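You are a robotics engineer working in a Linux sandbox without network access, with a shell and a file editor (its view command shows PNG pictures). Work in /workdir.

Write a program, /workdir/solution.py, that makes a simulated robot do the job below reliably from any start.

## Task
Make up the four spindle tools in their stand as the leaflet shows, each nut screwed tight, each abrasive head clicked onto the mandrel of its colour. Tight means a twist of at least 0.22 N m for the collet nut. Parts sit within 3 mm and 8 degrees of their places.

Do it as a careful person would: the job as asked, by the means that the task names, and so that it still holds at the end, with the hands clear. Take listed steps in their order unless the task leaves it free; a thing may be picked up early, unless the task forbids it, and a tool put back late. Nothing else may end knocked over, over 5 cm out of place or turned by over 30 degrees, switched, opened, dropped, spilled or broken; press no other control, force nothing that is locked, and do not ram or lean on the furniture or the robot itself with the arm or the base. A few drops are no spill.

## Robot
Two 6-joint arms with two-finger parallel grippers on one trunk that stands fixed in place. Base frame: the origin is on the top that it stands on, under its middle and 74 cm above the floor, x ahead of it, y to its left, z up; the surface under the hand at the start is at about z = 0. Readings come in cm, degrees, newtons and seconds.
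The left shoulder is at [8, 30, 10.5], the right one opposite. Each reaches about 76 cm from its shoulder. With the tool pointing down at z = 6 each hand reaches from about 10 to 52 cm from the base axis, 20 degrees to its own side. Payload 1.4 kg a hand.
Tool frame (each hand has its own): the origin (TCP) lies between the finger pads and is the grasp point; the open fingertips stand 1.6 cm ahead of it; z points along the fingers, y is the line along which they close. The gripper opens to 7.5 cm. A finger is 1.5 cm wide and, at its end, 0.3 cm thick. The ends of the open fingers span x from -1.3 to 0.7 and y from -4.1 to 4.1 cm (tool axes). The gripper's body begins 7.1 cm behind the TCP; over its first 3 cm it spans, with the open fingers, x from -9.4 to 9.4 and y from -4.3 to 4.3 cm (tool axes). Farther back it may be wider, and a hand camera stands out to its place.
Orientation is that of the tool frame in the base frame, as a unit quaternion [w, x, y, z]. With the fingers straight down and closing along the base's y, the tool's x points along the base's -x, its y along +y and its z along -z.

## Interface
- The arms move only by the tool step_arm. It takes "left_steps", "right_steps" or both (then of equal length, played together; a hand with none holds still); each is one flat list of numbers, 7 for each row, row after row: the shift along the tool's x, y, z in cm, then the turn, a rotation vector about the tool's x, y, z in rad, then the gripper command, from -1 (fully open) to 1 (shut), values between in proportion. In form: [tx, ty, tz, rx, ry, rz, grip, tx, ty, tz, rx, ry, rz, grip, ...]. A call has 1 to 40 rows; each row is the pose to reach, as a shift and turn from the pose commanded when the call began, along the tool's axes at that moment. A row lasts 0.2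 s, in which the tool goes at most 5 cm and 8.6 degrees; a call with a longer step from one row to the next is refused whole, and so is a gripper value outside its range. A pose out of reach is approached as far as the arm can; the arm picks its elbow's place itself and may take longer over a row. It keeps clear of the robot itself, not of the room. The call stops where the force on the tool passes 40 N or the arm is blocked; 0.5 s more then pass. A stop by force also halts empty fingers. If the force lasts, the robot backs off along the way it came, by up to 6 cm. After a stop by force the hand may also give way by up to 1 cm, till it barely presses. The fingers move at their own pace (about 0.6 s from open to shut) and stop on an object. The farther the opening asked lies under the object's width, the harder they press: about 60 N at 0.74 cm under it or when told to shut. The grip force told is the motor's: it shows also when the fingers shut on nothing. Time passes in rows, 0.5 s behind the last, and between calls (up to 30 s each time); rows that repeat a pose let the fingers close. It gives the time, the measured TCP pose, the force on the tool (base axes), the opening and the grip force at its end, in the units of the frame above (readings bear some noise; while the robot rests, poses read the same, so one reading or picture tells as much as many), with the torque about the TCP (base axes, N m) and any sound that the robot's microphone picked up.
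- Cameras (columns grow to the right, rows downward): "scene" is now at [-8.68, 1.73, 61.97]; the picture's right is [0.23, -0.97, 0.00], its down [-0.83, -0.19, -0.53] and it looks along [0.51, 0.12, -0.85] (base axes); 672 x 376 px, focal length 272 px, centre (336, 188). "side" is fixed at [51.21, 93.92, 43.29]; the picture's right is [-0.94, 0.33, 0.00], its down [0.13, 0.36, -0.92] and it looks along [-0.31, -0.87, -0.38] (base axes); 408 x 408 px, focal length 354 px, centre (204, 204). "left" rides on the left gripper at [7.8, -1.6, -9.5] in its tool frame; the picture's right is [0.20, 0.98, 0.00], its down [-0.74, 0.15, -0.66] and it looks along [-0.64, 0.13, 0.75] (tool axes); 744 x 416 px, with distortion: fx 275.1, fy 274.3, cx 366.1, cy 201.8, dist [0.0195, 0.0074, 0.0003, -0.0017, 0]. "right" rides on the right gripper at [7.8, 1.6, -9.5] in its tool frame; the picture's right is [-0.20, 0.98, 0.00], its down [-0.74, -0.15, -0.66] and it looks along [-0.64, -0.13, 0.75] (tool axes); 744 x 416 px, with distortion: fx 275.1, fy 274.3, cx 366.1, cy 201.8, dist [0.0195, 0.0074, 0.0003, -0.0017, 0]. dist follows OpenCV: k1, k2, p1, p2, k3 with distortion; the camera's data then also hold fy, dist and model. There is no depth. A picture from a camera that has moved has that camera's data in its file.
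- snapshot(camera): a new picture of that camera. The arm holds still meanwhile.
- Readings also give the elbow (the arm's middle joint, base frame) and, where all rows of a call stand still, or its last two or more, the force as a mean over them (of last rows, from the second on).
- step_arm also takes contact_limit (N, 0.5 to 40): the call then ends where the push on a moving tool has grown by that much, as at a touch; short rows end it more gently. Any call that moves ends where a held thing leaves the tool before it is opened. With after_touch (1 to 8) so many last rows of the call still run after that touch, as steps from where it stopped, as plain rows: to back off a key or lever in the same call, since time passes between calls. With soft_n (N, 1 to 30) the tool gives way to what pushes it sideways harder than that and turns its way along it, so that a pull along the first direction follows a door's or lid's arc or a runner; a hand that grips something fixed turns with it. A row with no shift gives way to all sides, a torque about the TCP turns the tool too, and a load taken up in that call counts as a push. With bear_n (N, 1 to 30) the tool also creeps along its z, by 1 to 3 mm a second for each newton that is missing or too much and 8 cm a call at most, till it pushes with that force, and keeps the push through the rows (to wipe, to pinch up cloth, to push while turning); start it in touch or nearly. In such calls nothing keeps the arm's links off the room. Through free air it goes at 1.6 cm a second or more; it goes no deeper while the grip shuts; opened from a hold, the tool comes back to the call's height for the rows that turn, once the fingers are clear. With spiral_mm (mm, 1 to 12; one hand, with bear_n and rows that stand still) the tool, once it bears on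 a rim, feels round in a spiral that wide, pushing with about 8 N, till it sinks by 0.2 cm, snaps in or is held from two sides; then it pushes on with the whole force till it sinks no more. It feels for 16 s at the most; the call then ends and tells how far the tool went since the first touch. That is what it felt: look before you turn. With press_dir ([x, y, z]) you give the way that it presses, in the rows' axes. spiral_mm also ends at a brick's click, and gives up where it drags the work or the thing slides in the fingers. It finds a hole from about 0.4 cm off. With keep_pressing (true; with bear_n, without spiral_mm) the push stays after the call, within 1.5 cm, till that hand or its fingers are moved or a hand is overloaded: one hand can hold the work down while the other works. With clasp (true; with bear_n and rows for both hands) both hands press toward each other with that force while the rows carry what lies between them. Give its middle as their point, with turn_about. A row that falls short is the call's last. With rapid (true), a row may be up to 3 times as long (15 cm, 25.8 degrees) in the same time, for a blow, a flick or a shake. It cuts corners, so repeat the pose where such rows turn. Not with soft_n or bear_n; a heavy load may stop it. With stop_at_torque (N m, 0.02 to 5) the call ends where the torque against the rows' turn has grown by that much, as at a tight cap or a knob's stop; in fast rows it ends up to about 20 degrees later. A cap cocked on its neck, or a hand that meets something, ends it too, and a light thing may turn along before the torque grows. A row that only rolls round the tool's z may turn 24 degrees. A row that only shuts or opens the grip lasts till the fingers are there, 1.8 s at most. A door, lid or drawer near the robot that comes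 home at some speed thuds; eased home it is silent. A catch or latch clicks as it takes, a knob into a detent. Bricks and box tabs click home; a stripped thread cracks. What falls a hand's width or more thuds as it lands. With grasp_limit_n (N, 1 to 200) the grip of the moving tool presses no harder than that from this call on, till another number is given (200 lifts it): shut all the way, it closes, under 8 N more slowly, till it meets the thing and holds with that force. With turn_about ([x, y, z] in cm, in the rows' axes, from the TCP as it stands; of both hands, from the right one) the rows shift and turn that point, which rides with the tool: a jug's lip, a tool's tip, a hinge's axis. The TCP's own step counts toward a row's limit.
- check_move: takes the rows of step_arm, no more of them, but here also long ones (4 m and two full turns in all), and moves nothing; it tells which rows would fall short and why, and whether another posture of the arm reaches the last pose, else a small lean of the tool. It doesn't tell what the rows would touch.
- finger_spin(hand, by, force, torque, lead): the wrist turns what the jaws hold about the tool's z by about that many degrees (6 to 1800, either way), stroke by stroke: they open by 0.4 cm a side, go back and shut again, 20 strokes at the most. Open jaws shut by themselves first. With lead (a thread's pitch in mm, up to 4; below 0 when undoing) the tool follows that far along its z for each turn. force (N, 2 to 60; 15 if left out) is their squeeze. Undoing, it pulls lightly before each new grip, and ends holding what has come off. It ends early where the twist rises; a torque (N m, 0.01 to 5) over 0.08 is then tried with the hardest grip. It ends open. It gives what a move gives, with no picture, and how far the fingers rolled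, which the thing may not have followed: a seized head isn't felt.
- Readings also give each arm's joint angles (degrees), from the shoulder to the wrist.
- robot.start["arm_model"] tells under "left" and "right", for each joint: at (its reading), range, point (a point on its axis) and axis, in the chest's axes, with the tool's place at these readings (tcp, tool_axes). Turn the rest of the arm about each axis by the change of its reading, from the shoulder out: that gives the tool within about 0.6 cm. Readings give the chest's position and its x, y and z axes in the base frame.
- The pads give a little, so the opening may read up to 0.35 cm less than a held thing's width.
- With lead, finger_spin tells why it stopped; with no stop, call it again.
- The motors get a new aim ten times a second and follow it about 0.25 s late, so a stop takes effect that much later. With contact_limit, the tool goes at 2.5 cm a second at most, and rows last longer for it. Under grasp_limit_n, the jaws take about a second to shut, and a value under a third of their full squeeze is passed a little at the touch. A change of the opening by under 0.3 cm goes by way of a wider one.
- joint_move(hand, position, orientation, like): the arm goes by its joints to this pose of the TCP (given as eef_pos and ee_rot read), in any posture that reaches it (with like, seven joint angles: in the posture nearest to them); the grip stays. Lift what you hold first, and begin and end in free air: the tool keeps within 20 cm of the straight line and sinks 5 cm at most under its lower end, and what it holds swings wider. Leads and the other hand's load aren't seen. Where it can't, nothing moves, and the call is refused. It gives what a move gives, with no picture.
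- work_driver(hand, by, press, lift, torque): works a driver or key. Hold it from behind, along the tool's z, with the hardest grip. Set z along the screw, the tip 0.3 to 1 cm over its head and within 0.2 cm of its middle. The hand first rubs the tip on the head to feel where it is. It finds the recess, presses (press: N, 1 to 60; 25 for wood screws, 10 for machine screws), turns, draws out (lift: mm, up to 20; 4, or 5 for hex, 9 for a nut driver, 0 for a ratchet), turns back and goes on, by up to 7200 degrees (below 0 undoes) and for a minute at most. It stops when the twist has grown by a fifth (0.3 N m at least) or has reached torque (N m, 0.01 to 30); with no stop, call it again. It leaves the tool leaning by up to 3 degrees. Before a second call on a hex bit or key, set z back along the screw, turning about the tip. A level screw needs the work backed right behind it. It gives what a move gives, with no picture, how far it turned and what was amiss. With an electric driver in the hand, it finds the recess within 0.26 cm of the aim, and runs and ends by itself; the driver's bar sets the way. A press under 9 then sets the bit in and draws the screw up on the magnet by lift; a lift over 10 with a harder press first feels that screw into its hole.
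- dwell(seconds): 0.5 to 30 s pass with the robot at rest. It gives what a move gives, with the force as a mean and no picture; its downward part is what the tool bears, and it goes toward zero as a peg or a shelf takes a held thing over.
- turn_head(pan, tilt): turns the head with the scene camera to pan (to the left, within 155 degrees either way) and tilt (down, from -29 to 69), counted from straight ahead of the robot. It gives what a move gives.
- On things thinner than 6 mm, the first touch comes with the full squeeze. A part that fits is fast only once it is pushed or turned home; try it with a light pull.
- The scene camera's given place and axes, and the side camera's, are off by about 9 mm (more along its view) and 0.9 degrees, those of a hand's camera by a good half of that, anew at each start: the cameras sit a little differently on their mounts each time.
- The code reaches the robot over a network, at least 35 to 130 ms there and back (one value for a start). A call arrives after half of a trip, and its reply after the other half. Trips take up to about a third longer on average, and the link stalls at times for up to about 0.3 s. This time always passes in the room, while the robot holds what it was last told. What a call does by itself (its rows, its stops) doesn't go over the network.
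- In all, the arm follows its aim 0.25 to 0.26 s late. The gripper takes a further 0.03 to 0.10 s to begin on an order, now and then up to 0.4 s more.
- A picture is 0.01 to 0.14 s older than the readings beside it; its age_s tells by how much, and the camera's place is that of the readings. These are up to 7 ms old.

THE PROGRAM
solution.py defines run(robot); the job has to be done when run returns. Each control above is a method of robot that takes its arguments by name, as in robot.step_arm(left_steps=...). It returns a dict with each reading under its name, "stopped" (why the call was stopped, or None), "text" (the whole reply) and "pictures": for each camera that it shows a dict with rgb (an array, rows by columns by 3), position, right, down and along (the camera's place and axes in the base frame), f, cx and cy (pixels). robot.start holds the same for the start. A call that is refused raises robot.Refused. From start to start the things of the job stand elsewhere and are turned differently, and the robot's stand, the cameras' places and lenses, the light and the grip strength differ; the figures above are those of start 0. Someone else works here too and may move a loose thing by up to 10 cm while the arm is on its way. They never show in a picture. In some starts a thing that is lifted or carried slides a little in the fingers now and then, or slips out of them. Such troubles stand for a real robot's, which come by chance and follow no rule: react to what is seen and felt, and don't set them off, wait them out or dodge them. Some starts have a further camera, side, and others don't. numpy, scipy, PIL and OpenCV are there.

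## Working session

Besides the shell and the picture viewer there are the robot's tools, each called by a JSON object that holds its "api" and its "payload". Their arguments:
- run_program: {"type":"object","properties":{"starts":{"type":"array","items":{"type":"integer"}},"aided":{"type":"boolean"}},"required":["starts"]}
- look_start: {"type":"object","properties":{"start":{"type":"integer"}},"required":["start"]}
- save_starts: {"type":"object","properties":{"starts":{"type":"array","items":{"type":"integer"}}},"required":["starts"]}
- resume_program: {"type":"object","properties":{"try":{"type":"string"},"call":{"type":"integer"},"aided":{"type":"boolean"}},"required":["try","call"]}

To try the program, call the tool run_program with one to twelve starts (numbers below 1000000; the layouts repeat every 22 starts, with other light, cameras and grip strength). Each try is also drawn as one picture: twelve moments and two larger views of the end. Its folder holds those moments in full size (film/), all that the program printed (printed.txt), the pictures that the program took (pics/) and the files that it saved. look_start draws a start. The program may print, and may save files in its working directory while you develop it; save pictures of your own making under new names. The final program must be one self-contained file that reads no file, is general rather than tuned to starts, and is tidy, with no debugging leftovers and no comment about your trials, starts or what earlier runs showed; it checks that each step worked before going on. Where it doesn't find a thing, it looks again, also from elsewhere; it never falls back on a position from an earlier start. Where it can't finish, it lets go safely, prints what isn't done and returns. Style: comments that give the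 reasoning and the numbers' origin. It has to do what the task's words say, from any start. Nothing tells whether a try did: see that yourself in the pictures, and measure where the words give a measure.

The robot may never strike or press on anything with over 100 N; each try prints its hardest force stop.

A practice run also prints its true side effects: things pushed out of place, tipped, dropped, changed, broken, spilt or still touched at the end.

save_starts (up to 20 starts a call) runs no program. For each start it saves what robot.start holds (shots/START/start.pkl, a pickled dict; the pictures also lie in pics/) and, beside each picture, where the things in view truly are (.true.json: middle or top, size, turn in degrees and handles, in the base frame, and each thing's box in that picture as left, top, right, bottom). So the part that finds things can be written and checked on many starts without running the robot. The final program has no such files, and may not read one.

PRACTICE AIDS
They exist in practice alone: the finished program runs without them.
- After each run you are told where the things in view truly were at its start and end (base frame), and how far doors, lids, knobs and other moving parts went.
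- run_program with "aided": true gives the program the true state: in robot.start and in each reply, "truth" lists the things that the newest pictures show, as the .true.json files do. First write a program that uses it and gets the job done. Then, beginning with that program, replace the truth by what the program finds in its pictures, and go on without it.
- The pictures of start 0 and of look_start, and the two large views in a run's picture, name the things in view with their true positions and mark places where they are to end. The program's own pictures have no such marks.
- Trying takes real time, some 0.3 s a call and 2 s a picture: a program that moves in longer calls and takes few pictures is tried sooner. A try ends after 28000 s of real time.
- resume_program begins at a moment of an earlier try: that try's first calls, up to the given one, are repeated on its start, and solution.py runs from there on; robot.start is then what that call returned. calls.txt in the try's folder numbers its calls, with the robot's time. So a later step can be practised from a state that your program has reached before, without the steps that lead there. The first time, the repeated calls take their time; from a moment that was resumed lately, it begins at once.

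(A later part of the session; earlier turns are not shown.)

```bash
cd /workdir; cat src/i_handling.py
```

```text
# ---------------------------------------------------------------------------------------------
# Picking parts up and putting them down.
# ---------------------------------------------------------------------------------------------

TURNED = (np.arange(len(SPINS))[:, None] + np.arange(len(SPINS))) % len(SPINS)
RELAY = 3           # what it costs to put a part down and take it again; a good grasp costs under 1
ASKEW = 12          # and to do so with a grasp that is not square to it
TOUCH = 9           # N; the joints' friction alone changes the force reading by up to 8
# How a held part may lie off, along the tool's axes: the pads leave it no play along y.
IN_HAND = np.array([.25, .04, .3, .7 * DEG, 4 * DEG, 1.5 * DEG])


class Handler(Surveyor):
    def __init__(self, robot):
        super().__init__(robot)
        self.failed = []                    # legs that went wrong; their grasps are shunned
        self.goal = None                    # of the part that was taken last

    def rise_for(self, body, pose):
        """How far above a pose a part is free of all that is in or round it, and open fingers are
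        free of the part."""
        x, y = grid(*[np.linspace(-1, 1, 13) * body.shape.radius] * 2)
        x, y, _ = (np.c_[x, y, 0 * x][np.hypot(x, y) <= body.shape.radius] + body.middle(pose)).T
        top = heights(x, y, [b for b in self.world.bodies if b is not body and not b.holder]).max()
        bottom = carry(pose, body.shape.points)[:, Z].min()
        return max(top + 1 - bottom, 4.2 if body.kind in SHANKS.values() else 3.2)

    def free_spots(self, body):
        """A few places on the table with room round them, those that both arms reach first."""
        points = self.bench(2.)
        reach = np.array([norm(points - base) for base in BASES.values()])
        others = [(b.shape, b.pose) for b in self.world.bodies if b is not body and not b.holder]
        ring = np.array([(4 * np.cos(a), 4 * np.sin(a), .5) for a in SPINS[::4]] + [(0, 0, .5)])
        room = gaps(points[:, None] + ring, np.zeros(len(ring)), others + [(KEEP_OUT, np.eye(4))], -FAR)
        # What falls over there must not roll off the table, or out of the hands' reach.
        safe = (room > .5) & (reach.min(0) > 20) & (norm(points) > 15) & (points[:, X] > 10)
        worth, spots = np.where(safe, room - .3 * np.maximum(reach.max(0), 40), -np.inf), []
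        while len(spots) < 9 and np.isfinite(worth.max()):
            spots.append(points[worth.argmax()])
            worth[norm(points - spots[-1]) < 7] = -np.inf
        return spots

    def relays(self, body, lying):
        """Poses in which a part can wait to be taken anew. On the middle of the block the hand may
        lean farther than on the table."""
        spots = self.free_spots(body) + [place(b.pose) + UP * b.shape.height for b in self.all('block')]
        if lying:
            return [resting(body.shape, *spot, np.pi / 2, heading, 0) for spot in spots for heading in SPINS[::6]]
        if body.kind in SHANKS.values():    # too thin to stand by itself
            taken = [place(b.pose) for b in self.world.bodies if b.kind in NEEDED and not b.holder]
            return [slot for slot in self.slots() if norm(taken - place(slot)).min() > 2]
        return list(shift(spots))

    def grasps(self, body, pose):
        """All square grasps of a part. A shank that lies on the table takes the very fingertips."""
        low = body.kind in SHANKS.values() and tilt_of(pose) > 45 * DEG
        return grasp_of(body.kind, *grid(LEANS, SPINS), 1.35 if low else None)

    def costs(self, body, pose, fussy=1):
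        """What it costs to take or leave a part at a pose: by arm, lean, how the part is turned
        from this pose, and spin of the grasp."""
        rise, tools = self.rise_for(body, pose), pose @ self.grasps(body, pose)
        # The more the hand leans, the less its camera sees of the top of things.
        lean = np.arctan2(-tools[:, Z, X], -tools[:, Z, Z])
        found = [self.planner.strain(arm, body, tools, rise) + fussy * ((lean - 15 * DEG) / (50 * DEG))**2
                 for arm in self.arms]
        found = np.reshape(found, (2, len(LEANS), len(SPINS))).astype(np.float32)
        if body.kind == 'chuck':            # beyond these leans the fingers shut on its flange
            found[:, (LEANS < -60 * DEG) | (LEANS > 120 * DEG)] = np.inf
        return found[..., TURNED]

    def routes(self, body, goal):
        """Ever longer lists of places to put a part: its goal, then also relays where it stands,
        then where it lies. Each has the cost of the rest of the way, by how the part is turned."""
        # A wrist that leans over 35 degrees gives way under the push that a head needs.
        there = self.costs(body, goal, 25 if body.kind in HEADS.values() else 1.5)
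        if body.kind == 'chuck':
            there[:, :, abs(np.sin(SPINS)) > .01] = np.inf
        places = [SimpleNamespace(pose=goal, cost=there, onward=np.zeros(len(SPINS)))]
        yield places
        for lying in (False, True):
            places += [SimpleNamespace(pose=pose, cost=self.costs(body, pose), fee=RELAY + lying,
                                       onward=np.full(len(SPINS), np.inf)) for pose in self.relays(body, lying)]
            for _ in range(3):              # each round allows for one more relay on the way
                best = np.min([(p.cost + p.onward[:, None]).min(2, keepdims=True) for p in places], 0)
                for p in places[1:]:
                    p.onward = p.fee + (p.cost + best).min((0, 1, 3))
            yield places

    def shunned(self, arm, tools):
        """An extra cost for poses of the tool that are like those of legs that went wrong."""
        cost = np.zeros(len(tools))
        for leg in self.failed if len(tools) else ():
            off = as_step(inverse(leg.start @ leg.grasp) @ tools) / np.repeat((4, 30 * DEG), 3)
            cost += 4 * np.exp(-norm(off)**2) * (leg.arm is arm)
        return cost

    def plan_leg(self, body, goal, relay=True):
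        """The arm and the grasp for a part. It is the last leg if that grasp also suits the goal;
        else the part gets there by way of relays."""
        grasps, here = self.grasps(body, body.pose), self.costs(body, body.pose)[:, :, :1]
        here += np.reshape([self.shunned(arm, body.pose @ grasps) for arm in self.arms], here.shape)
        for places in self.routes(body, goal):
            total, to = min(((here + p.cost + p.onward[:, None], p) for p in places), key=lambda plan: plan[0].min())
            if not relay or total.min() < 8 or not np.isfinite(here.min()):
                break
        arm, lean, turned, spin = np.unravel_index(total.argmin(), total.shape)
        leg = SimpleNamespace(body=body, start=body.pose, goal=goal, pose=goal @ turn(Z, SPINS[turned]),
                              arm=self.arms[arm], grasp=grasps[lean * len(SPINS) + spin], square=True,
                              width=GRIPS[body.kind].width, last=to is places[0], cost=total.min())
        return self.askew(leg) if relay and leg.cost > ASKEW + 2 else leg

    def askew(self, leg):
        """For a part that lies badly: a leg with any grasp at all, just to get it into the open.
        Grasps are drawn at random, and then ever more closely round the best ones."""
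        body, random, blocked = leg.body, self.world.random, 60
        rise = self.rise_for(body, body.pose)
        # Where along the part, the hand's heading and two leans, and where on the pads.
        low, high = np.array([(.2, .85), (-4, 4), (-1.3, 1.3), (-1, 1), (-.3, .5), (-1.4, -.2)]).T
        for arm in self.arms * 3:
            rows = random.uniform(low, high, (4000, 6))
            for scatter in .08 * .7**np.arange(8):
                along, heading, pitch, roll, x, z = rows.T
                tools = shift(carry(body.pose, np.outer(along, UP * body.shape.height))) @ turn(Z, heading)
                grasps = inverse(body.pose) @ tools @ turn(Y, pitch) @ turn(X, roll) @ DOWN @ shift(np.c_[x, 0 * x, z])
                middles, widths, unsure = pinch(body.shape, grasps)
                grasps, widths = grasps @ shift(np.outer(middles, (0, 1, 0))), np.ceil(widths * 5) / 5
                cost = ASKEW + 6 * unsure + (z + .2)**2 + 4 * (along - .55)**2 + pitch**2 + roll**2
                cost[widths > FULL_OPENING - 1] = np.inf
                for width in np.unique(widths[np.isfinite(cost)]):
                    tools = body.pose @ grasps[widths == width]
                    cost[widths == width] += (self.planner.strain(arm, body, tools, rise, width, blocked) +
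                                              self.shunned(arm, tools))
                best = np.argsort(cost)[:10]
                k = best[0]
                if np.isinf(cost[k]):
                    break
                if cost[k] < min(leg.cost, blocked):
                    vars(leg).update(arm=arm, grasp=grasps[k], width=widths[k], square=False, last=False, cost=cost[k])
                rows = (np.repeat(rows[best], 80, 0) + scatter * (high - low) * random.normal(size=(800, 6))).clip(low, high)
        return leg

    def settle(self, arm, tool, tries=3, **options):
        """Slides to a true pose, and again if the joints' friction has kept the tool off it."""
        for _ in range(tries):
            if self.slide(arm, tool, **options) or norm(place(arm.tool()) - place(tool)) < .08:
                break
        return self.reply['stopped']

    def examine(self, arm, body, sigmas, doubts=()):
        """Takes a picture and fits a part anew in it. Each doubt is a share of its edges under
        which other poses are tried, those poses and their spreads; one has to fit clearly better.
        Returns the share of its edges that were found, None if too few should show."""
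        view = self.picture(arm.name)
        self.audit(self.world.fit(view, [b for b in self.world.bodies if b is not body], fingers=True))
        if not view.fitted:
            return None
        before = body.pose
        best, _, rough = self.try_poses(view, body, [before], sigmas)
        for enough, poses, wider in doubts:
            if best < enough:
                share, pose, _ = self.try_poses(view, body, poses, wider)
                if share > best + (.05 if body.holder else .02):
                    best, body.pose, rough = share, pose, False
        self.world.doubt(body, sigmas)
        count, share = self.world.fit(view, [body], rough=rough).get(body, (0, 0))
        if share < SURE:
            body.pose = before
        return share if count > 20 else None

    def try_poses(self, view, body, poses, sigmas):
        """The best fit from these poses: its share of the edges, its pose, and whether the start was
        taken as rough. Colours reach farther than edges, but steel in the shade misleads them."""
        found = []
        for pose, rough in itertools.product(poses, (False, True)):
            world = self.world.frozen()
            world.bodies.remove(body)
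            twin = world.add(Body(body.kind, pose, holder=body.holder), sigmas)
            world.fit(view, [twin], rough=rough)
            count, share = world.fit(view, [twin], rough=False).get(twin, (0, 0))
            found.append((share * count / (count + 5), twin.pose, rough))
        return max(found, key=lambda fit: fit[0])

    def confirm(self, arm, body):
        """Makes sure that a loose part is still there, and how it lies."""
        sigmas, doubts = at_rest(body.kind, body.pose, self.world.bodies)[1], []
        steps = floors(body, self.world.bodies) - place(body.pose)[Z]
        steps = steps[(.4 < abs(steps)) & (abs(steps) < 1)]
        if len(steps) and tilt_of(body.pose) < 9 * DEG:                         # on a strip or beside it
            doubts.append((1, shift(np.outer(steps, UP)) @ body.pose, spread(.5, .02, .5, 15)))
        if body.kind == 'chuck':                                                # the flats
            doubts.append((1, body.pose @ turn(Z, SPINS[2:18:2]), sigmas))
        elif tilt_of(body.pose) > 45 * DEG or body.kind in self.tumbled:        # end for end
            doubts.append((1, [body.pose @ shift(UP * body.shape.height) @ turn(X, np.pi)], sigmas))
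        share = self.examine(arm, body, sigmas, doubts + [(SURE + .15, [body.pose], spread(.6, .4, 8, 15))])
        if share is not None and share < SURE:
            self.lose(body)
            self.take_stock(Search(self.world, self.views[-1:]), self.bench(.8, [body.middle()], 13))
            raise Trouble(f'the {body.kind} is not where it was')

    def pick(self, leg):
        """Takes a part, after a look from overhead and one from just above it. If it lies
        otherwise than was thought, the leg is planned anew."""
        body, self.goal = leg.body, leg.goal
        rise = self.rise_for(body, body.pose)
        self.park(self.world.other(leg.arm))
        ring = body.middle() + np.array([(r * np.cos(a), r * np.sin(a), 0) for r in (2, 8) for a in SPINS[::3]])
        way, _ = self.planner.viewpoint(leg.arm, ring, np.repeat((3, 1), 12), 20,
                                        leg.arm.joints_for(shift(UP * rise) @ body.pose @ leg.grasp))
        if way:
            self.opening[leg.arm] = min(leg.width + 2 * FINGER_GAPS[0], FULL_OPENING)
            self.follow(leg.arm, way)
            self.confirm(leg.arm, body)
        for looks in range(5):
            tool = body.pose @ leg.grasp
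            change = norm(as_step(inverse(leg.start @ leg.grasp) @ tool) / np.repeat((.7, 9 * DEG), 3))
            if change > 1 or (change > .3 and np.isinf(self.planner.strain(leg.arm, body, tool[None], rise, leg.width))):
                vars(leg).update(vars(self.plan_leg(body, leg.goal)))
            elif looks:
                break
            if self.lost or not np.isfinite(leg.cost) or looks == 4:
                raise Trouble(f'there is no sure way to the {body.kind}')
            self.park(self.world.other(leg.arm))
            opening = self.planner.opening(leg.arm, body, leg.arm.joints_for(body.pose @ leg.grasp), leg.width)
            if abs(opening - leg.arm.width) > .2:
                self.grip(leg.arm, opening)
            self.travel(leg.arm, leg.arm.joints_for(shift(UP * rise) @ body.pose @ leg.grasp))
            self.confirm(leg.arm, body)
        self.views = []
        try:
            if self.slide(leg.arm, shift(UP * .3) @ tool, .8, contact_limit=2 * TOUCH) or self.settle(leg.arm, tool):
                raise Trouble(f'the fingers met something on the way to the {body.kind}')
            self.take(leg)
        finally:
            self.withdraw(leg.arm, place(tool)[Z] + rise - place(leg.arm.tool())[Z])

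    def take(self, leg):
        """Shuts the fingers on a part. They centre it between them, and unless it jams askew
        they set it square to them."""
        arm, body, opening = leg.arm, leg.body, self.opening[leg.arm]
        square = -.5 < self.grip(arm, 0) - GRIPS[body.kind].width < .25     # the pads give up to 0.35
        if not square and (leg.square or arm.width < .6):
            self.grip(arm, opening)
            raise Trouble(f'the fingers did not shut on the {body.kind}')
        pose = inverse(arm.tool()) @ body.pose
        if square and abs(pose[Y, Z]) < .7:
            held = shift(UP * ((UP * GRIPS[body.kind].depth - place(pose)) @ axis_of(pose)))
            across = np.cross(axis_of(pose), unit(axis_of(pose) * (1, 0, 1)))
            pose = nudged(pose @ held, np.r_[0, -(pose @ held)[Y, 3], 0, across]) @ inverse(held)
        body.pose, body.holder, arm.load = pose, arm, body
        self.world.doubt(body, IN_HAND / 3)

    def check_load(self, arm):
        """Sees how the part sits in the fingers; it may have slid along them or swung round."""
        body = arm.load
        slips = [shift(UP * slid) @ turn(Y, swung * DEG) @ body.pose
                 for slid, swung in zip(*grid((-.5, 0, .5, 1), (-30, -15, 0, 15, 30)))]
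        share = self.examine(arm, body, IN_HAND / 3, [(1, [body.pose], IN_HAND), (SURE + .1, slips, IN_HAND),
                                                      (SURE, [body.pose], spread(.3, .3, 12, 12))])
        if share is not None and share < SURE - .1:
            raise Trouble(f'it is not clear how the {body.kind} sits in the fingers')

    def aim(self, arm, pose, tool=None):
        """The tool's pose that brings its load to a pose: for a round part, the one nearest to a
        given pose of the tool or to the present one."""
        if arm.load.kind in ROUND:
            pose = laid_on((arm.tool() if tool is None else tool) @ arm.load.pose, pose)
        return pose @ inverse(arm.load.pose)

    def bring(self, leg):
        """Carries the part to above its goal."""
        arm, body = leg.arm, leg.body
        above = shift(UP * self.rise_for(body, leg.pose)) @ leg.pose
        joints = arm.joints_for(self.aim(arm, above, above @ leg.grasp))
        if joint_room(joints) < 0:
            raise Trouble(f'the {body.kind} has swung too far in the fingers')
        self.travel(arm, joints)
        self.check_load(arm)

    def let_go(self, arm):
        """Opens the fingers and lifts them clear."""
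        body = arm.load
        body.pose, body.holder, arm.load = self.world.pose_of(body), None, None
        self.world.doubt(body, spread(.2, .2, 2, 4))
        self.grip(arm, max(arm.width + .7, self.planner.opening(arm, body, arm.joints, arm.width + .1)))
        self.views = []
        self.withdraw(arm, self.rise_for(body, body.pose))

    def withdraw(self, arm, rise):
        """Lifts the hand straight up, as much of the way as its joints allow."""
        tools = shift(np.outer(np.linspace(1, .1, 10), UP * rise)) @ arm.tool()
        for tool in tools[joint_room(arm.joints_for(tools)) > DEG][:1]:
            self.slide(arm, tool)

    def unload(self, arm):
        """Puts the load down where it can best be taken anew. If it sits in the fingers so that no
        relay suits it, it is put on the table just as it hangs, and may fall over."""
        body, options = arm.load, []
        grasp, hanging = inverse(body.pose), turn(Z, SPINS) @ self.world.pose_of(body)
        hanging = shift(-place(hanging) * (1, 1, 0) - UP * carry(hanging[0], body.shape.points)[:, Z].min()) @ hanging

        def option(poses, onward):
            rise = self.rise_for(body, poses[0])
            cost = self.planner.strain(arm, body, poses @ grasp, rise, arm.width + .1) + onward
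            return cost.min(), poses[cost.argmin()], rise

        for places in self.routes(body, self.goal):
            options = [option(p.pose @ turn(Z, SPINS), p.onward.clip(max=25)) for p in places[1:]]
            if any(cost < 8 for cost, _, _ in options):
                break
        options += [option(shift(spot) @ hanging, 30) for spot in self.free_spots(body)]
        for cost, pose, rise in sorted(options, key=lambda option: option[0])[:5]:
            way = np.isfinite(cost) and self.planner.path(arm, arm.joints_for(shift(UP * rise) @ pose @ grasp), arm.width)
            if way:
                if cost > 30:
                    self.tumbled.add(body.kind)
                self.follow(arm, way)
                return self.set_down(arm, pose)
        raise Trouble(f'there is no place to put the {body.kind} down')

    def set_down(self, arm, pose):
        """Lowers the load on to its place and lets go. A last look tells if it slid on the way."""
        body = arm.load
        self.examine(arm, body, IN_HAND)
        if not self.slide(arm, self.aim(arm, shift(UP * .5) @ pose), .8, contact_limit=2 * TOUCH):
            self.slide(arm, self.aim(arm, shift(UP * -.2) @ pose), .2, contact_limit=TOUCH)
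        self.let_go(arm)
        body.pose = at_rest(body.kind, laid_on(body.pose, pose), self.world.bodies)[0]
```

```bash
cd /workdir; cat src/j_job.py
```

```text
# ---------------------------------------------------------------------------------------------
# The job. The leaflet's steps are: all chucks into the stand, all collets into the chucks, each
# shank to the label of its tool, all nuts screwed on, and each head on to its mandrel.
# ---------------------------------------------------------------------------------------------

CHUCK, COLLET, SHANK, NUT, HEAD = range(5)
# How high above the chuck's tip the lower end of each part comes to rest, as measured.
SEATS = {COLLET: 7.43, SHANK: 6.25, NUT: 9.25}
# Let go this near to its seat, a part is caught and slides home.
CAUGHT = {CHUCK: 1., COLLET: .7, SHANK: 1.5, NUT: .6}
ASTRAY = 1.         # farther than this off the station's axis, a part has missed its hole
# How far below and above its seat a part may seem to be. A nut may be a few turns down already.
SEEN_OFF = {CHUCK: (-.3, .2), COLLET: (-.3, .25), SHANK: (-.6, .9), NUT: (-.7, .25), HEAD: (-.4, .3)}
MANDREL_SHOULDER = 7.1
NUT_SNUG, NUT_PITCH = 8.82, .15
# The twist to reach, in N m: the 0.22 asked for, up to 0.2 of friction in the reading, and some.
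NUT_TORQUE = .55
MOST_MOVES = 24


class Stuck(Trouble):
    """There is nothing left to try with the parts as they are believed to lie."""


class Station:
    """One hole of the stand: the kinds of part that belong there, and the parts that are in."""

    def __init__(self, stand, y, colour):
        self.stand, self.y, self.parts, self.tight = stand, y, [], False
        self.kinds = ['chuck', 'collet', SHANKS[colour], 'nut'] + ([HEADS[colour]] if colour in HEADS else [])

    def seat(self, level):
        if level == CHUCK:
            return self.stand.pose @ shift((0, self.y, STAND_TOP - FLANGE_LOW))
        if level == HEAD:
            return shift(place(self.parts[SHANK].pose @ shift(UP * MANDREL_SHOULDER)))
        return shift(place(self.parts[CHUCK].pose @ shift(UP * SEATS[level])))

    def holds(self, body):
        """Whether a part is where the next one belongs. The task allows 3 mm and 8 degrees."""
        off, (low, high) = place(body.pose - self.seat(len(self.parts))), SEEN_OFF[len(self.parts)]
        return norm(off[:2]) < .3 and low < off[Z] < high and tilt_of(body.pose) < 6 * DEG

    def mouth(self, level):
        """The point where a part first meets what it goes into or on to."""
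        if level == CHUCK:
            return place(self.stand.pose @ shift((0, self.y, STAND_TOP)))
        below = self.parts[min(level - 1, SHANK)]
        return place(below.pose @ shift(UP * below.shape.height))


class Job(Handler):
    def __init__(self, robot):
        super().__init__(robot)
        self.stations = []

    def press(self, arm, force, spiral=None):
        """Pushes the load straight down, feeling round for the hole if a spiral (mm) is given."""
        options = {'spiral_mm': spiral} if spiral else {}
        self.rows(arm, [arm.joints] * (3 if spiral else 10), bear_n=force,
                  press_dir=(-arm.tool()[Z, :3]).tolist(), **options)

    def insert(self, arm, station, leg):
        """Lowers the load into its seat. Returns whether it got there."""
        level, body = len(station.parts), arm.load

        def lower_to(point, step=1.2, angle=0, **options):
            pose = shift(point - place(leg.pose)) @ leg.pose @ turn(Z, angle * DEG)
            self.settle(arm, self.aim(arm, pose), tries=1 if options else 3, step=step, **options)

        def off(point):
            return place(self.world.pose_of(body)) - point

        for _ in range(3):
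            lower_to(station.mouth(level) + UP * .7)
            self.check_load(arm)
            if norm(off(station.mouth(level))[:2]) < .12:
                break
        # The fingertips would meet the chuck, so the collet falls its last few millimetres.
        seat, self.heard = place(station.seat(level)) + UP * .3 * (level == COLLET), ''
        lower_to(seat - UP * .15, .5, contact_limit=TOUCH)
        for _ in range(2):
            if norm(off(seat)[:2]) > ASTRAY or 'snap' in self.heard:
                break
            if level == HEAD:               # the catch takes at about 12 N, once the pin is 0.4 cm in
                self.press(arm, 20, 3 if off(seat)[Z] > .85 else None)
            elif off(seat)[Z] > .15:
                self.press(arm, 8, 3 if off(seat)[Z] > 1 else None)
        for angle in (7, -7, 0) if level == CHUCK else ():
            # If the flange rides on the rails, turning it to and fro lets its flats drop between them.
            if .3 < off(seat)[Z] < 1:
                lower_to(seat + UP * .2, angle=angle, rest=2)
        if level == HEAD:
            return 'snap' in self.heard
        return off(seat)[Z] < CAUGHT[level] and norm(off(seat)[:2]) < ASTRAY

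    def seated(self, arm, station, body):
        """Whether a picture shows the part in its place."""
        level, sigmas = len(station.parts), spread(.12, .25, 1.5, 3)
        body.pose = laid_on(body.pose, station.seat(level))
        for attempt in range(2):
            share = self.examine(arm, body, sigmas)
            if (share or 0) >= SURE and station.holds(body):
                if level == SHANK:          # its tip shows poorly, but it can only stand on the chuck's floor
                    body.nudge(np.r_[UP * place(station.seat(level) - body.pose), 0, 0, 0])
                return True
            if attempt or not self.view_station(arm, station):
                break
        if share is None or level == HEAD:  # nothing speaks against what was felt, or heard to snap
            body.pose = laid_on(body.pose, station.seat(level))
            return True
        if share < SURE:
            self.tumbled.add(body.kind)
            self.lose(body)
        return False

    def view_station(self, arm, station):
        points = station.mouth(CHUCK) + np.array([(x, y, z) for x, y, z in zip(*grid((-3, 3), (-3, 3), (0, 6, 12)))])
        way, _ = self.planner.viewpoint(arm, points, np.ones(len(points)), 20)
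        if way:
            self.follow(arm, way)
        return bool(way)

    def mount(self, station, leg):
        """Carries a part one leg of its way, and seats it if that leg ends at the station."""
        self.pick(leg)
        arm, body = leg.arm, leg.body
        self.check_load(arm)
        if not leg.last:
            return self.unload(arm)
        self.bring(leg)
        for _ in range(3):
            if self.insert(arm, station, leg):
                break
            self.withdraw(arm, station.mouth(len(station.parts))[Z] + 1 - place(self.world.pose_of(body))[Z])
        else:
            raise Trouble(f'the {body.kind} would not go in')
        self.let_go(arm)
        self.accept(arm, station, body)

    def accept(self, arm, station, body):
        if not self.seated(arm, station, body):
            raise Trouble(f'the {body.kind} is not in its place')
        station.parts.append(body)
        self.fast.append(body)

    def plan_strokes(self, nut):
        """The arm, and the longest run of its poses round the nut, clockwise. Straight down is
        out of the wrist's range here, so the hand leans and goes round on a cone."""
        leans, rise, best = np.arange(10, 45, 6) * DEG, self.rise_for(nut, nut.pose), (0, None, None)
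        for arm, lean in itertools.product(self.arms, leans):
            grasps = grasp_of('nut', lean, -SPINS)
            cost = self.planner.strain(arm, nut, shift(place(nut.pose)) @ grasps, rise)
            for first, count in itertools.product(range(len(SPINS)), range(4, 14)):
                run = (first + np.arange(count)) % len(SPINS)
                best = max(best, (count - 2 * cost[run].max() - 2 * lean, arm, grasps[run]), key=lambda b: b[0])
        if not best[1]:
            raise Trouble('there is no room to turn the nut')
        return best[1:]

    def screw(self, station):
        """Turns the nut down, stroke by stroke, and tightens it."""
        nut, chuck = station.parts[NUT], station.parts[CHUCK]
        arm, grasps = self.plan_strokes(nut)
        rise, wide = self.rise_for(nut, nut.pose), GRIPS['nut'].width + 2 * FINGER_GAPS[0]

        def stroke(height):
            return arm.joints_for(shift(place(chuck.pose @ shift(UP * height))) @ grasps)

        def torque():
            return self.reply[arm.name + '_torque'][Z]

        height = place(nut.pose)[Z] - place(chuck.pose)[Z]
        self.park(self.world.other(arm))
        self.opening[arm] = wide
        self.travel(arm, stroke(height + rise)[0])
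        self.look(arm.name)
        try:
            self.slide(arm, arm.tool(stroke(height)[0]), .8)
            # Three turns run the nut down; one more may pass before the thread catches.
            for _ in range(int(6 * len(SPINS) / (len(grasps) - 1))):
                self.settle(arm, arm.tool(stroke(height)[0]))
                if abs(self.grip(arm, 0) - GRIPS['nut'].width) > .5:
                    raise Trouble('the fingers did not shut on the nut')
                height = max(height - NUT_PITCH * (len(grasps) - 1) / len(SPINS), NUT_SNUG)
                joints = stroke(height - .05)
                fine = np.array([np.interp(np.arange(0, len(joints) - 1, .3), range(len(joints)), q) for q in joints.T]).T
                stopped = self.rows(arm, fine[2::2], stop_at_torque=.2)
                at = norm(fine - arm.joints).argmin()
                for step in fine[at + 1:at + 13] if stopped else ():
                    if torque() < NUT_TORQUE:
                        self.rows(arm, [step] * 3)
                station.tight = bool(stopped) and torque() >= NUT_TORQUE
                self.grip(arm, wide)
                if station.tight:
                    break
                self.rows(arm, joints[norm(joints - arm.joints).argmin()::-1])
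        finally:
            self.grip(arm, wide)
            self.withdraw(arm, rise)
        nut.pose = chuck.pose @ shift(UP * NUT_SNUG)
        self.examine(arm, nut, spread(.05, .3, 1, 0))
        # A twist that rises while the nut is still high means that it is cocked, not tight.
        station.tight &= place(nut.pose)[Z] - place(chuck.pose)[Z] < NUT_SNUG + .2
        if not station.tight:
            raise Trouble('the nut did not tighten')

    def homes(self, kind):
        return super().homes(kind) + [s.seat(len(s.parts)) for s in self.stations if s.kinds[len(s.parts):][:1] == [kind]]

    def loose(self, kind):
        return sorted((body for body in self.all(kind) if body not in self.fast), key=lambda body: -body.middle()[Y])

    def next_leg(self, stations):
        """The next station and leg. A part that has come to rest on the stand goes to the station
        that it blocks; the others are paired with the stations from left to right."""
        level, pairs = len(stations[0].parts), []
        for kind in dict.fromkeys(station.kinds[level] for station in stations):
            parts, wanting = self.loose(kind), [station for station in stations if station.kinds[level] == kind]
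            for body, station in itertools.product(parts, wanting):
                if norm((body.middle() - station.mouth(CHUCK))[:2]) < 3.6 and body.middle()[Z] > STAND_TOP - 1:
                    if body in parts and station in wanting:
                        pairs.insert(0, (wanting.pop(wanting.index(station)), parts.pop(parts.index(body))))
            pairs += zip(wanting, parts)
        # What one part blocks is free once that part is gone, so the easy ones go first.
        for relay, easy in ((False, 4), (True, 9)):
            legs = []
            for station, body in pairs:
                # Planned a little high: the fingers stay above the chuck as the collet goes in.
                legs.append((station, self.plan_leg(body, shift(UP * .5 * (level == COLLET)) @ station.seat(level), relay)))
                if legs[-1][1].cost < easy:
                    return legs[-1]
        if not any(np.isfinite(leg.cost) for _, leg in legs):
            raise Stuck(f'no {stations[0].kinds[level]} was found within reach')
        return min(legs, key=lambda pair: pair[1].cost)

    def recover(self):
        """After any trouble: empty hands, and what has just gone missing found again."""
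        for arm in self.arms:
            if arm.load and arm.width < .3:
                self.lose(arm.load)
            if arm.load:
                self.unload(arm)
        if self.lost:
            self.restock()

    def start_afresh(self, level):
        """Forgets the loose parts that this step needs, and looks for them all over the bench."""
        for body in list(self.world.bodies):
            if body not in self.fast and any(s.kinds[level:level + 1] == [body.kind] for s in self.stations):
                self.tumbled.add(body.kind)
                self.lose(body)
        self.restock()

    def advance(self, level):
        """Does the next thing that this step of the leaflet asks for. Returns False if none is left."""
        slack = [s for s in self.stations if level == NUT and len(s.parts) > NUT and not s.tight]
        waiting = [s for s in self.stations if len(s.parts) == level < len(s.kinds) and (s.tight or level < HEAD)]
        fallen = [(s, body) for s in waiting for body in self.loose(s.kinds[level]) if level < HEAD and s.holds(body)]
        if slack:
            self.screw(slack[0])
        elif fallen:                        # it slipped out of the fingers right into its seat
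            station, body = fallen[0]
            arm = min(self.arms, key=lambda arm: norm(body.middle() - BASES[arm.name]))
            self.park(self.world.other(arm))
            self.view_station(arm, station)
            self.accept(arm, station, body)
        elif waiting:
            station, leg = self.next_leg(waiting)
            try:
                self.mount(station, leg)
            except Trouble:
                self.failed.append(leg)
                raise
        return bool(slack or waiting)

    def assemble(self):
        """Goes through the leaflet's steps. A step takes four to twelve moves if all goes well."""
        for level in (CHUCK, COLLET, SHANK, NUT, HEAD):
            dead_ends, afresh = 0, False
            for _ in range(MOST_MOVES):
                try:
                    self.recover()
                    if afresh:
                        afresh = False
                        self.start_afresh(level)
                    if not self.advance(level):
                        break
                except (Trouble, self.robot.Refused) as trouble:
                    afresh = isinstance(trouble, Stuck)
                    dead_ends += afresh
                    print(f'{"Trying again" if dead_ends < 3 else "Leaving this step"}: {trouble}.')
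                    if dead_ends == 3:
                        break

    def work(self):
        try:
            self.survey()
            self.stations = [Station(self.stand, y, colour) for y, colour in zip(STATIONS, LABEL_COLOURS)]
        except Trouble as trouble:
            print(f'Not done: no part is in the stand, because {trouble}.')
        self.finish()

    def finish(self):
        self.assemble()
        for arm in self.arms:
            self.retire(arm)
        for station in self.stations:
            tool, left = station.kinds[-1 if len(station.kinds) > HEAD else SHANK], station.kinds[len(station.parts):]
            if left:
                print(f'Not done: the {tool} tool still lacks its {", ".join(left)}.')
            if len(station.parts) > NUT and not station.tight:
                print(f'Not done: the nut of the {tool} tool is not tight.')

    def retire(self, arm):
        """Leaves the hand empty and clear of the work. A load is lowered till it rests on something."""
        try:
            if arm.load:
                drop = carry(self.world.pose_of(arm.load), arm.load.shape.points)[:, Z].min()
                self.slide(arm, shift(-UP * drop) @ arm.tool(), .4, contact_limit=TOUCH)
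                self.let_go(arm)
            self.park(arm)
        except Trouble as trouble:
            print(f'The {arm.name} arm is not parked: {trouble}.')


def run(robot):
    Job(robot).work()
```

```bash
cd /workdir; cat dev.py exp/trace.py sim.py tmp/t4.py; cat replay.py lg.sh tr.sh sub.py
```

```text
# ---- development harness (not part of the final program)
import pickle,time,traceback,os,sys
np.set_printoptions(precision=2,suppress=True,linewidth=170)
def pstr(T): return f"({T[0,3]:.2f},{T[1,3]:.2f},{T[2,3]:.2f}) t{tilt_of(T)/DEG:.1f} y{heading_of(T)/DEG:.1f}"
_LOG=open('log.txt','w')
def log(*a): print(*a,file=_LOG,flush=True)
def extra(r): return [l for l in r['text'].split('\n') if not l.startswith(('left_','right_','chest','head pan','t:')) and 'joints allow' not in l]
CAP=2700
class Overtime(BaseException): pass
class Spy:
    Refused=None
    def __init__(s,robot): s.r=robot; s.start=robot.start; s.Refused=robot.Refused; s.n=0; s.t=0; s.t0=time.time(); s.calls=[]
    def __getattr__(s,name):
        def f(**k):
            if s.t>CAP or time.time()-s.t0>3*CAP: raise Overtime()
            r=getattr(s.r,name)(**k); s.n+=1; s.t=r.get('t',s.t)
            s.calls.append((name,{a:b for a,b in k.items()},{a:b for a,b in r.items() if a!='pictures'}))
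            if name not in('snapshot','turn_head') and (r['stopped'] or extra(r)): log(f'  [{s.n}] {name}',{a:b for a,b in k.items() if 'steps' not in a},r['stopped'],extra(r))
            return r
        return f
def draw(w,v,s=1.,gamma=.75):
    scene=w.frozen().stage(v); I=cv2.resize((255*(v.rgb[...,::-1]/255.)**gamma).astype(np.uint8),None,fx=s,fy=s,interpolation=cv2.INTER_CUBIC)
    o=v.outline(scene,[k for k,(b,_) in enumerate(scene) if b.kind!='robot'],5/s)
    if o is not None:
        for k in np.unique(o.index):
            for u in v.project(carry(scene[k][1],o.local[o.index==k])): cv2.circle(I,tuple(int(a) for a in ((u+.5)*s-.5)*16),10,(0,255,0),-1,cv2.LINE_AA,4)
    return I
_fit=World.fit; _pic=Driver.picture; _parts=Search.parts; JOB=None
def fit(s,view,bodies=None,fingers=False):
    real=s.cameras[view.camera] in s.slots; T0=view.pose.copy(); r=_fit(s,view,bodies,fingers)
    if real and not getattr(view,'logged',0):
        view.logged=1; d=as_step(inverse(T0)@view.pose)
        log(f"  [{getattr(view,'n',0)}] {view.camera} {'' if view.fitted else 'UNFIT'} {norm(d[:3]):.2f}/{norm(d[3:])/DEG:.2f}",' '.join(f"{b.kind[:3]}{'H' if b.holder else ''}{n}:{x:.2f}" for b,(n,x) in r.items() if n>25))
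        cv2.imwrite(f"o{getattr(view,'n',0):04d}_{view.camera}.jpg",draw(s,view,1.5),[1,85])
    return r
def pic(s,camera): v=_pic(s,camera); v.n=s.robot.n; return v
def parts(s,kind,*a,**k):
    t=time.process_time(); F=_parts(s,kind,*a,**k)
    log('  search',kind,f'{time.process_time()-t:.0f}s',' | '.join(f"({f.body.pose[0,3]:.0f},{f.body.pose[1,3]:.0f},{f.body.pose[2,3]:.1f}) t{tilt_of(f.body.pose)/DEG:.0f} g{f.gain:.0f} m{f.merit:.1f} s{f.share:.2f}" for f in F[:7])); return F
World.fit=fit; Driver.picture=pic; Search.parts=parts
class _P(pickle.Pickler):
    def persistent_id(s,o):
        if isinstance(o,Spy): return 'robot'
        if isinstance(o,Shape): return next((k for k,x in SHAPES.items() if x is o),None)
        if isinstance(o,type) and globals().get(o.__name__) is o: return 'class '+o.__name__
def checkpoint(job,name,views=False):
    V=job.views; job.views=V if views else []
    _P(open(f'{name}_{job.robot.n}.ck','wb')).dump(job); job.views=V; log(f'CHECKPOINT {name} call {job.robot.n} t={job.robot.t:.0f} cpu={time.process_time():.0f}')
def restore(f,robot):
    class U(pickle.Unpickler):
        def persistent_load(s,k): return robot if k=='robot' else globals()[k[6:]] if k.startswith('class ') else SHAPES[k]
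    return U(open(f,'rb')).load()
def run(robot):
    spy=Spy(robot)
    try: main(spy)
    except Exception: print(traceback.format_exc()[-900:]); log(traceback.format_exc())
    pickle.dump(spy.calls,open('calls.pkl','wb')); print(f'calls {spy.n} t={spy.t:.0f} cpu={time.process_time():.0f}')
# ---- tracing of the job (practice only)
import resource
TROUBLES=[]
def _wrap(cls,name,after=None,before=None):
    f=getattr(cls,name)
    def g(s,*a,**k):
        if before: before(s,*a,**k)
        t=time.process_time(); r=f(s,*a,**k)
        if after: after(s,r,time.process_time()-t,*a,**k)
        return r
    setattr(cls,name,g)
def L(s,*a): log(f'[{s.robot.n} t{s.robot.t:.0f}]',*a)
def FT(s,arm): r=s.reply; n=arm.name; return f"w{arm.width} F{r[n+'_contact_force']} T{r[n+'_torque']}"
def _init(s,*a):
    Exception.__init__(s,*a); f=sys._getframe(1); j=f.f_locals.get('self'); n=getattr(getattr(j,'robot',None),'n',0)
    TROUBLES.append(f'{n}:{a[0][:60]}'); log(f'TROUBLE [{n}]',*a)
Trouble.__init__=_init
Trouble.__reduce__=lambda s:(str,(s.args[0],))
def stock(s): log('STOCK',' | '.join(f'{b.kind} {pstr(b.pose)}' for b in s.world.bodies),'MISSING',s.missing())
_wrap(Job,'survey',lambda s,r,t:(stock(s),L(s,f'survey cpu {t:.0f}')))
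_wrap(Job,'find_fixtures',before=lambda s:checkpoint(s,'survey',True))
_wrap(Job,'restock',before=lambda s:s.missing() and L(s,'RESTOCK',s.missing(),[pstr(b.pose) for b in s.lost]))
_wrap(Job,'take_stock',lambda s,r,t,*a:L(s,'stock taken; missing',s.missing()))
_wrap(Job,'lose',before=lambda s,b:(L(s,'LOSE',b.kind,pstr(s.world.pose_of(b))),TROUBLES.append(f'{s.robot.n}:lose {b.kind}')))
_wrap(Job,'plan_leg',lambda s,r,t,b,*a,**k:L(s,f"leg {b.kind} {pstr(b.pose)} {r.arm.name} lean{np.arctan2(*(-inverse(r.grasp)[[X,Z],Z]))/DEG:.0f} cost {r.cost:.1f}",'' if r.last else 'RELAY' if r.square else f'ASKEW {np.arcsin(abs(r.grasp[Z,Y]))/DEG:.0f} w{r.width:.1f}',f'cpu{t:.1f}'))
_wrap(Job,'examine',lambda s,r,t,arm,b,sig,poses=():(L(s,f"see {b.kind}{' H' if b.holder else ''} {pstr(b.pose)} share {r if r is None else round(r,2)}",'-> '+pstr(s.world.pose_of(b)) if b.holder else '','tries',np.array(TRIES[:10])),TRIES.clear()))
TRIES=[]
_wrap(Job,'set_down',before=lambda s,arm,p:L(s,'SET DOWN',pstr(p)))
_wrap(Job,'try_poses',lambda s,r,t,*a:TRIES.append(r[0]))
_wrap(Job,'take',lambda s,r,t,leg:L(s,'took',pstr(leg.body.pose),FT(s,leg.arm)))
_wrap(Job,'press',lambda s,r,t,arm,*a:L(s,'pressed',a,pstr(s.world.pose_of(arm.load)),FT(s,arm)),lambda s,arm,*a:L(s,'press from',pstr(s.world.pose_of(arm.load)),FT(s,arm)))
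_wrap(Job,'insert',lambda s,r,t,arm,st,leg:L(s,'INSERT',leg.body.kind,r,pstr(s.world.pose_of(leg.body)),'seat',pstr(st.seat(len(st.parts))),FT(s,arm)))
_wrap(Job,'seated',lambda s,r,t,arm,st,b:L(s,'SEATED',b.kind,r,place(b.pose)-place(st.seat(len(st.parts))),f'tilt {tilt_of(b.pose)/DEG:.1f}'))
_wrap(Job,'plan_strokes',lambda s,r,t,n:L(s,'strokes',r[0].name,len(r[1]),f'lean{180-tilt_of(r[1][0])/DEG:.0f} cpu{t:.1f}'))
_wrap(Job,'screw',lambda s,r,t,st:L(s,'TIGHT',place(st.parts[NUT].pose)-place(st.parts[CHUCK].pose)),lambda s,st:checkpoint(s,'screw'))
_wrap(Job,'next_leg',before=lambda s,st:checkpoint(s,'leg'))
def _rows(s,r,t,arm,q,**o):
    if 'stop_at_torque' in o or (len(q)==3 and not o and not arm.load and arm.width<4.4 and s.opening[arm]==0): L(s,'  twist',bool(r),pstr(arm.tool()),FT(s,arm))
_wrap(Job,'rows',_rows)
_print=print
def print(*a,**k):
    if not str(a[0]).startswith('Trying again'): _print(*a,**k)
def run(robot):
    spy=Spy(robot); job=None
    try:
        if RESUME:
            f=glob.glob(f'/workdir/runs/{RESUME[0]}/*_{RESUME[1]}.ck')[0]; job=restore(f,spy); spy.n=RESUME[1]; job.finish()
        elif SURVEY: job=Job(spy); job.survey(); checkpoint(job,'surveyed'); print('missing',job.missing(),[b.kind for b in job.world.bodies if b.kind not in NEEDED])
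        else: job=Job(spy); job.work()
    except Overtime: print('OVERTIME')
    except Exception: print(traceback.format_exc()[-700:]); log(traceback.format_exc())
    pickle.dump(spy.calls,open('calls.pkl','wb'))
    if job and getattr(job,'stations',0): stock(job); print('parts',[len(s.parts) for s in job.stations],'tight',sum(s.tight for s in job.stations))
    print(f'calls {spy.n} cpu={time.process_time():.0f} rss={resource.getrusage(0).ru_maxrss//1000}',len(TROUBLES),'troubles',TROUBLES[:5])
import glob
RESUME=SURVEY=None
"""Offline planning simulator: perfect tracking and perception."""
from rep import *
import time,traceback,lib
class Fail(BaseException): pass
class Sim(Job):
    def start(s):
        s.reply={'stopped':None,'text':'','left_torque':[0,0,1],'right_torque':[0,0,1]}; s.notes=[]; s.t=0; s.legs=[]; s.robot=SimpleNamespace(Refused=KeyboardInterrupt)
        s.stations=[Station(s.stand,y,c) for y,c in zip(STATIONS,LABEL_COLOURS)]; return s
    def rows(s,arm,joints,**o):
        q=np.array(joints); s.t+=.2*len(q)+.8; arm.joints=q[-1]
        if not arm.load and s.opening[arm]>0: arm.width=s.opening[arm]
        g=self_gap(arm,q,hand_balls(arm,arm.width)).min()
        if g<-.3: s.notes.append(f'SELF {g:.1f}')
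        if 'bear_n' in o: s.heard='snap'
        return 'torque' if 'stop_at_torque' in o else None
    def grip(s,arm,opening,**o):
        s.opening[arm]=opening; s.t+=1.3
        if opening==0:
            arm.width=GRIPS['nut'].width if sys._getframe(1).f_code.co_name=='screw' else s.leg.width
        else: arm.width=opening
        return arm.width
    def examine(s,arm,body,*a,**k): s.t+=1; return .9
    def look(s,*a,**k): return {}
    def restock(s,*a,**k): pass
    def start_afresh(s,level): raise Fail
    def mount(s,station,leg):
        b=leg.body; s.legs.append(f"{b.kind[:3]}{leg.arm.name[0].upper()}{np.arctan2(*(-inverse(leg.grasp)[[X,Z],Z]))/DEG:.0f}{'' if leg.square else '~%.0f'%(np.arcsin(abs(leg.grasp[Z,Y]))/DEG)}:{leg.cost:.0f}")
        s.leg=leg; return Job.mount(s,station,leg)
    def set_down(s,arm,pose):
        s.legs[-1]=s.legs[-1].replace(':','>(%.0f,%.0f,%.0f)t%.0f:'%(*place(pose),tilt_of(pose)/DEG)); Job.set_down(s,arm,pose)
    def plan_strokes(s,nut):
        r=Job.plan_strokes(s,nut); s.legs.append(f'S{len(r[1])}'); return r
def load(n): j=ck(f'tmp/lay/{n}.ck'); j.__class__=Sim; return j.start()
def quiet(j):
    lib.print=lambda *a:j.notes.append(a[0].replace('Trying again: ','')) if not j.notes or j.notes[-1]!=a[0].replace('Trying again: ','') else None
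if __name__=='__main__':
    lib.MOST_MOVES=14
    for n in map(int,sys.argv[1:]):
        j=load(n); quiet(j); t=time.process_time()
        try: j.finish()
        except Fail: pass
        print(n,[len(s.parts) for s in j.stations],f'cpu{time.process_time()-t:.0f}',' '.join(l for l in j.legs if '>' in l or (':' in l and (int(l.split(':')[1])>4 or not 0<int(l[4:].split(':')[0])<40))),[l for l in j.legs if l[0]=='S'],j.notes[:6],flush=True)
import sys; sys.path.insert(0,'/workdir')
from hard2 import *
j=load(14); quiet(j)
f=Planner.path
def path(s,arm,goal,width):
    r=f(s,arm,goal,width)
    if not r:
        print('NO PATH',sys._getframe(2).f_code.co_name,(arm.joints/DEG).round(),(goal/DEG).round(),s.clearance(arm,np.array([arm.joints,goal]),width))
        print(why(j,arm,goal,width,None)); print(why(j,arm,arm.joints,width,None))
        if sys._getframe(1).f_code.co_name=='travel': raise Fail
    return r
Planner.path=path
try: j.finish()
except Fail: print(j.legs[-1])
"""replay.py RUN LASTCALL [checkpoint call]: runs solution.py against a recorded try (smoke test); log in tmp/replay/"""
import sys,os,pickle,glob,json,cv2,runpy,shutil
run,last=sys.argv[1],int(sys.argv[2]); D=f'/workdir/runs/{run}'
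calls=pickle.load(open(f'{D}/calls.pkl','rb'))
files=sorted([f for f in glob.glob(f'{D}/pics/*.png') if not os.path.basename(f).startswith('000_')],key=lambda f:int(os.path.basename(f).split('_')[0]))
pics=dict(zip([n for n,c in enumerate(calls) if c[0]=='snapshot'],files))
class Done(BaseException): pass
class R:
    Refused=RuntimeError
    start=pickle.load(open(f"/workdir/shots/{int(run.split('start')[1])%22}/start.pkl",'rb'))
    n=int(sys.argv[3]) if len(sys.argv)>3 else 0
    reply=start
    def step_arm(s,**k):
        if s.n>=last: raise Done
        if calls[s.n][0]!='snapshot': s.reply=calls[s.n][2]; s.n+=1
        return s.reply
    turn_head=dwell=step_arm
    def snapshot(s,camera):
        while calls[s.n][0]!='snapshot' or calls[s.n][1]['camera']!=camera:
            if calls[s.n][0]!='snapshot': s.reply=calls[s.n][2]
            s.n+=1
            if s.n>=last: raise Done
        f=sys._getframe(1)
        while not hasattr(f.f_locals.get('self'),'planner'): f=f.f_back
        f.f_locals['self'].read(s.reply)
        p=json.load(open(pics[s.n][:-4]+'.json')); p['rgb']=cv2.imread(pics[s.n])[...,::-1].copy(); s.n+=1
        return {'pictures':{camera:p},'text':'','stopped':None}
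shutil.rmtree('/workdir/tmp/replay',ignore_errors=True); os.makedirs('/workdir/tmp/replay'); os.chdir('/workdir/tmp/replay')
G=runpy.run_path('/workdir/solution.py')
if len(sys.argv)>3: G['run'].__globals__['RESUME']=(run,R.n)
try: G['run'](R())
except Done: print('replayed')
#!/bin/sh
# lg.sh run: the log without the picture lines
grep -v '^  \[[0-9]*\] \(left\|right\|scene\|side\)' /workdir/runs/$1/log.txt | sed -e "s/the force on the tool changed by as much as was asked; the commanded pose now lies on the row's line, as far along as the tool got/TOUCH/g" | cut -c1-${2:-260}
#!/bin/sh
# tr.sh run from to [width]: log lines between two call numbers
./lg.sh $1 ${4:-200} | awk -v a=$2 -v b=$3 '{ if (match($0,/\[[0-9]+/) && RSTART<12) n=substr($0,RSTART+1,RLENGTH-1)+0; if (n>=a && n<=b) print }' | grep -v '^CHECKPOINT\|^STOCK' | sed -e 's/  tries.*//; s/ tries.*//; s/ cpu[0-9.]*$//'
def sub(f,a,b):
    f='/workdir/'+f; s=open(f).read(); assert s.count(a)==1,(f,a,s.count(a)); open(f,'w').write(s.replace(a,b))
```

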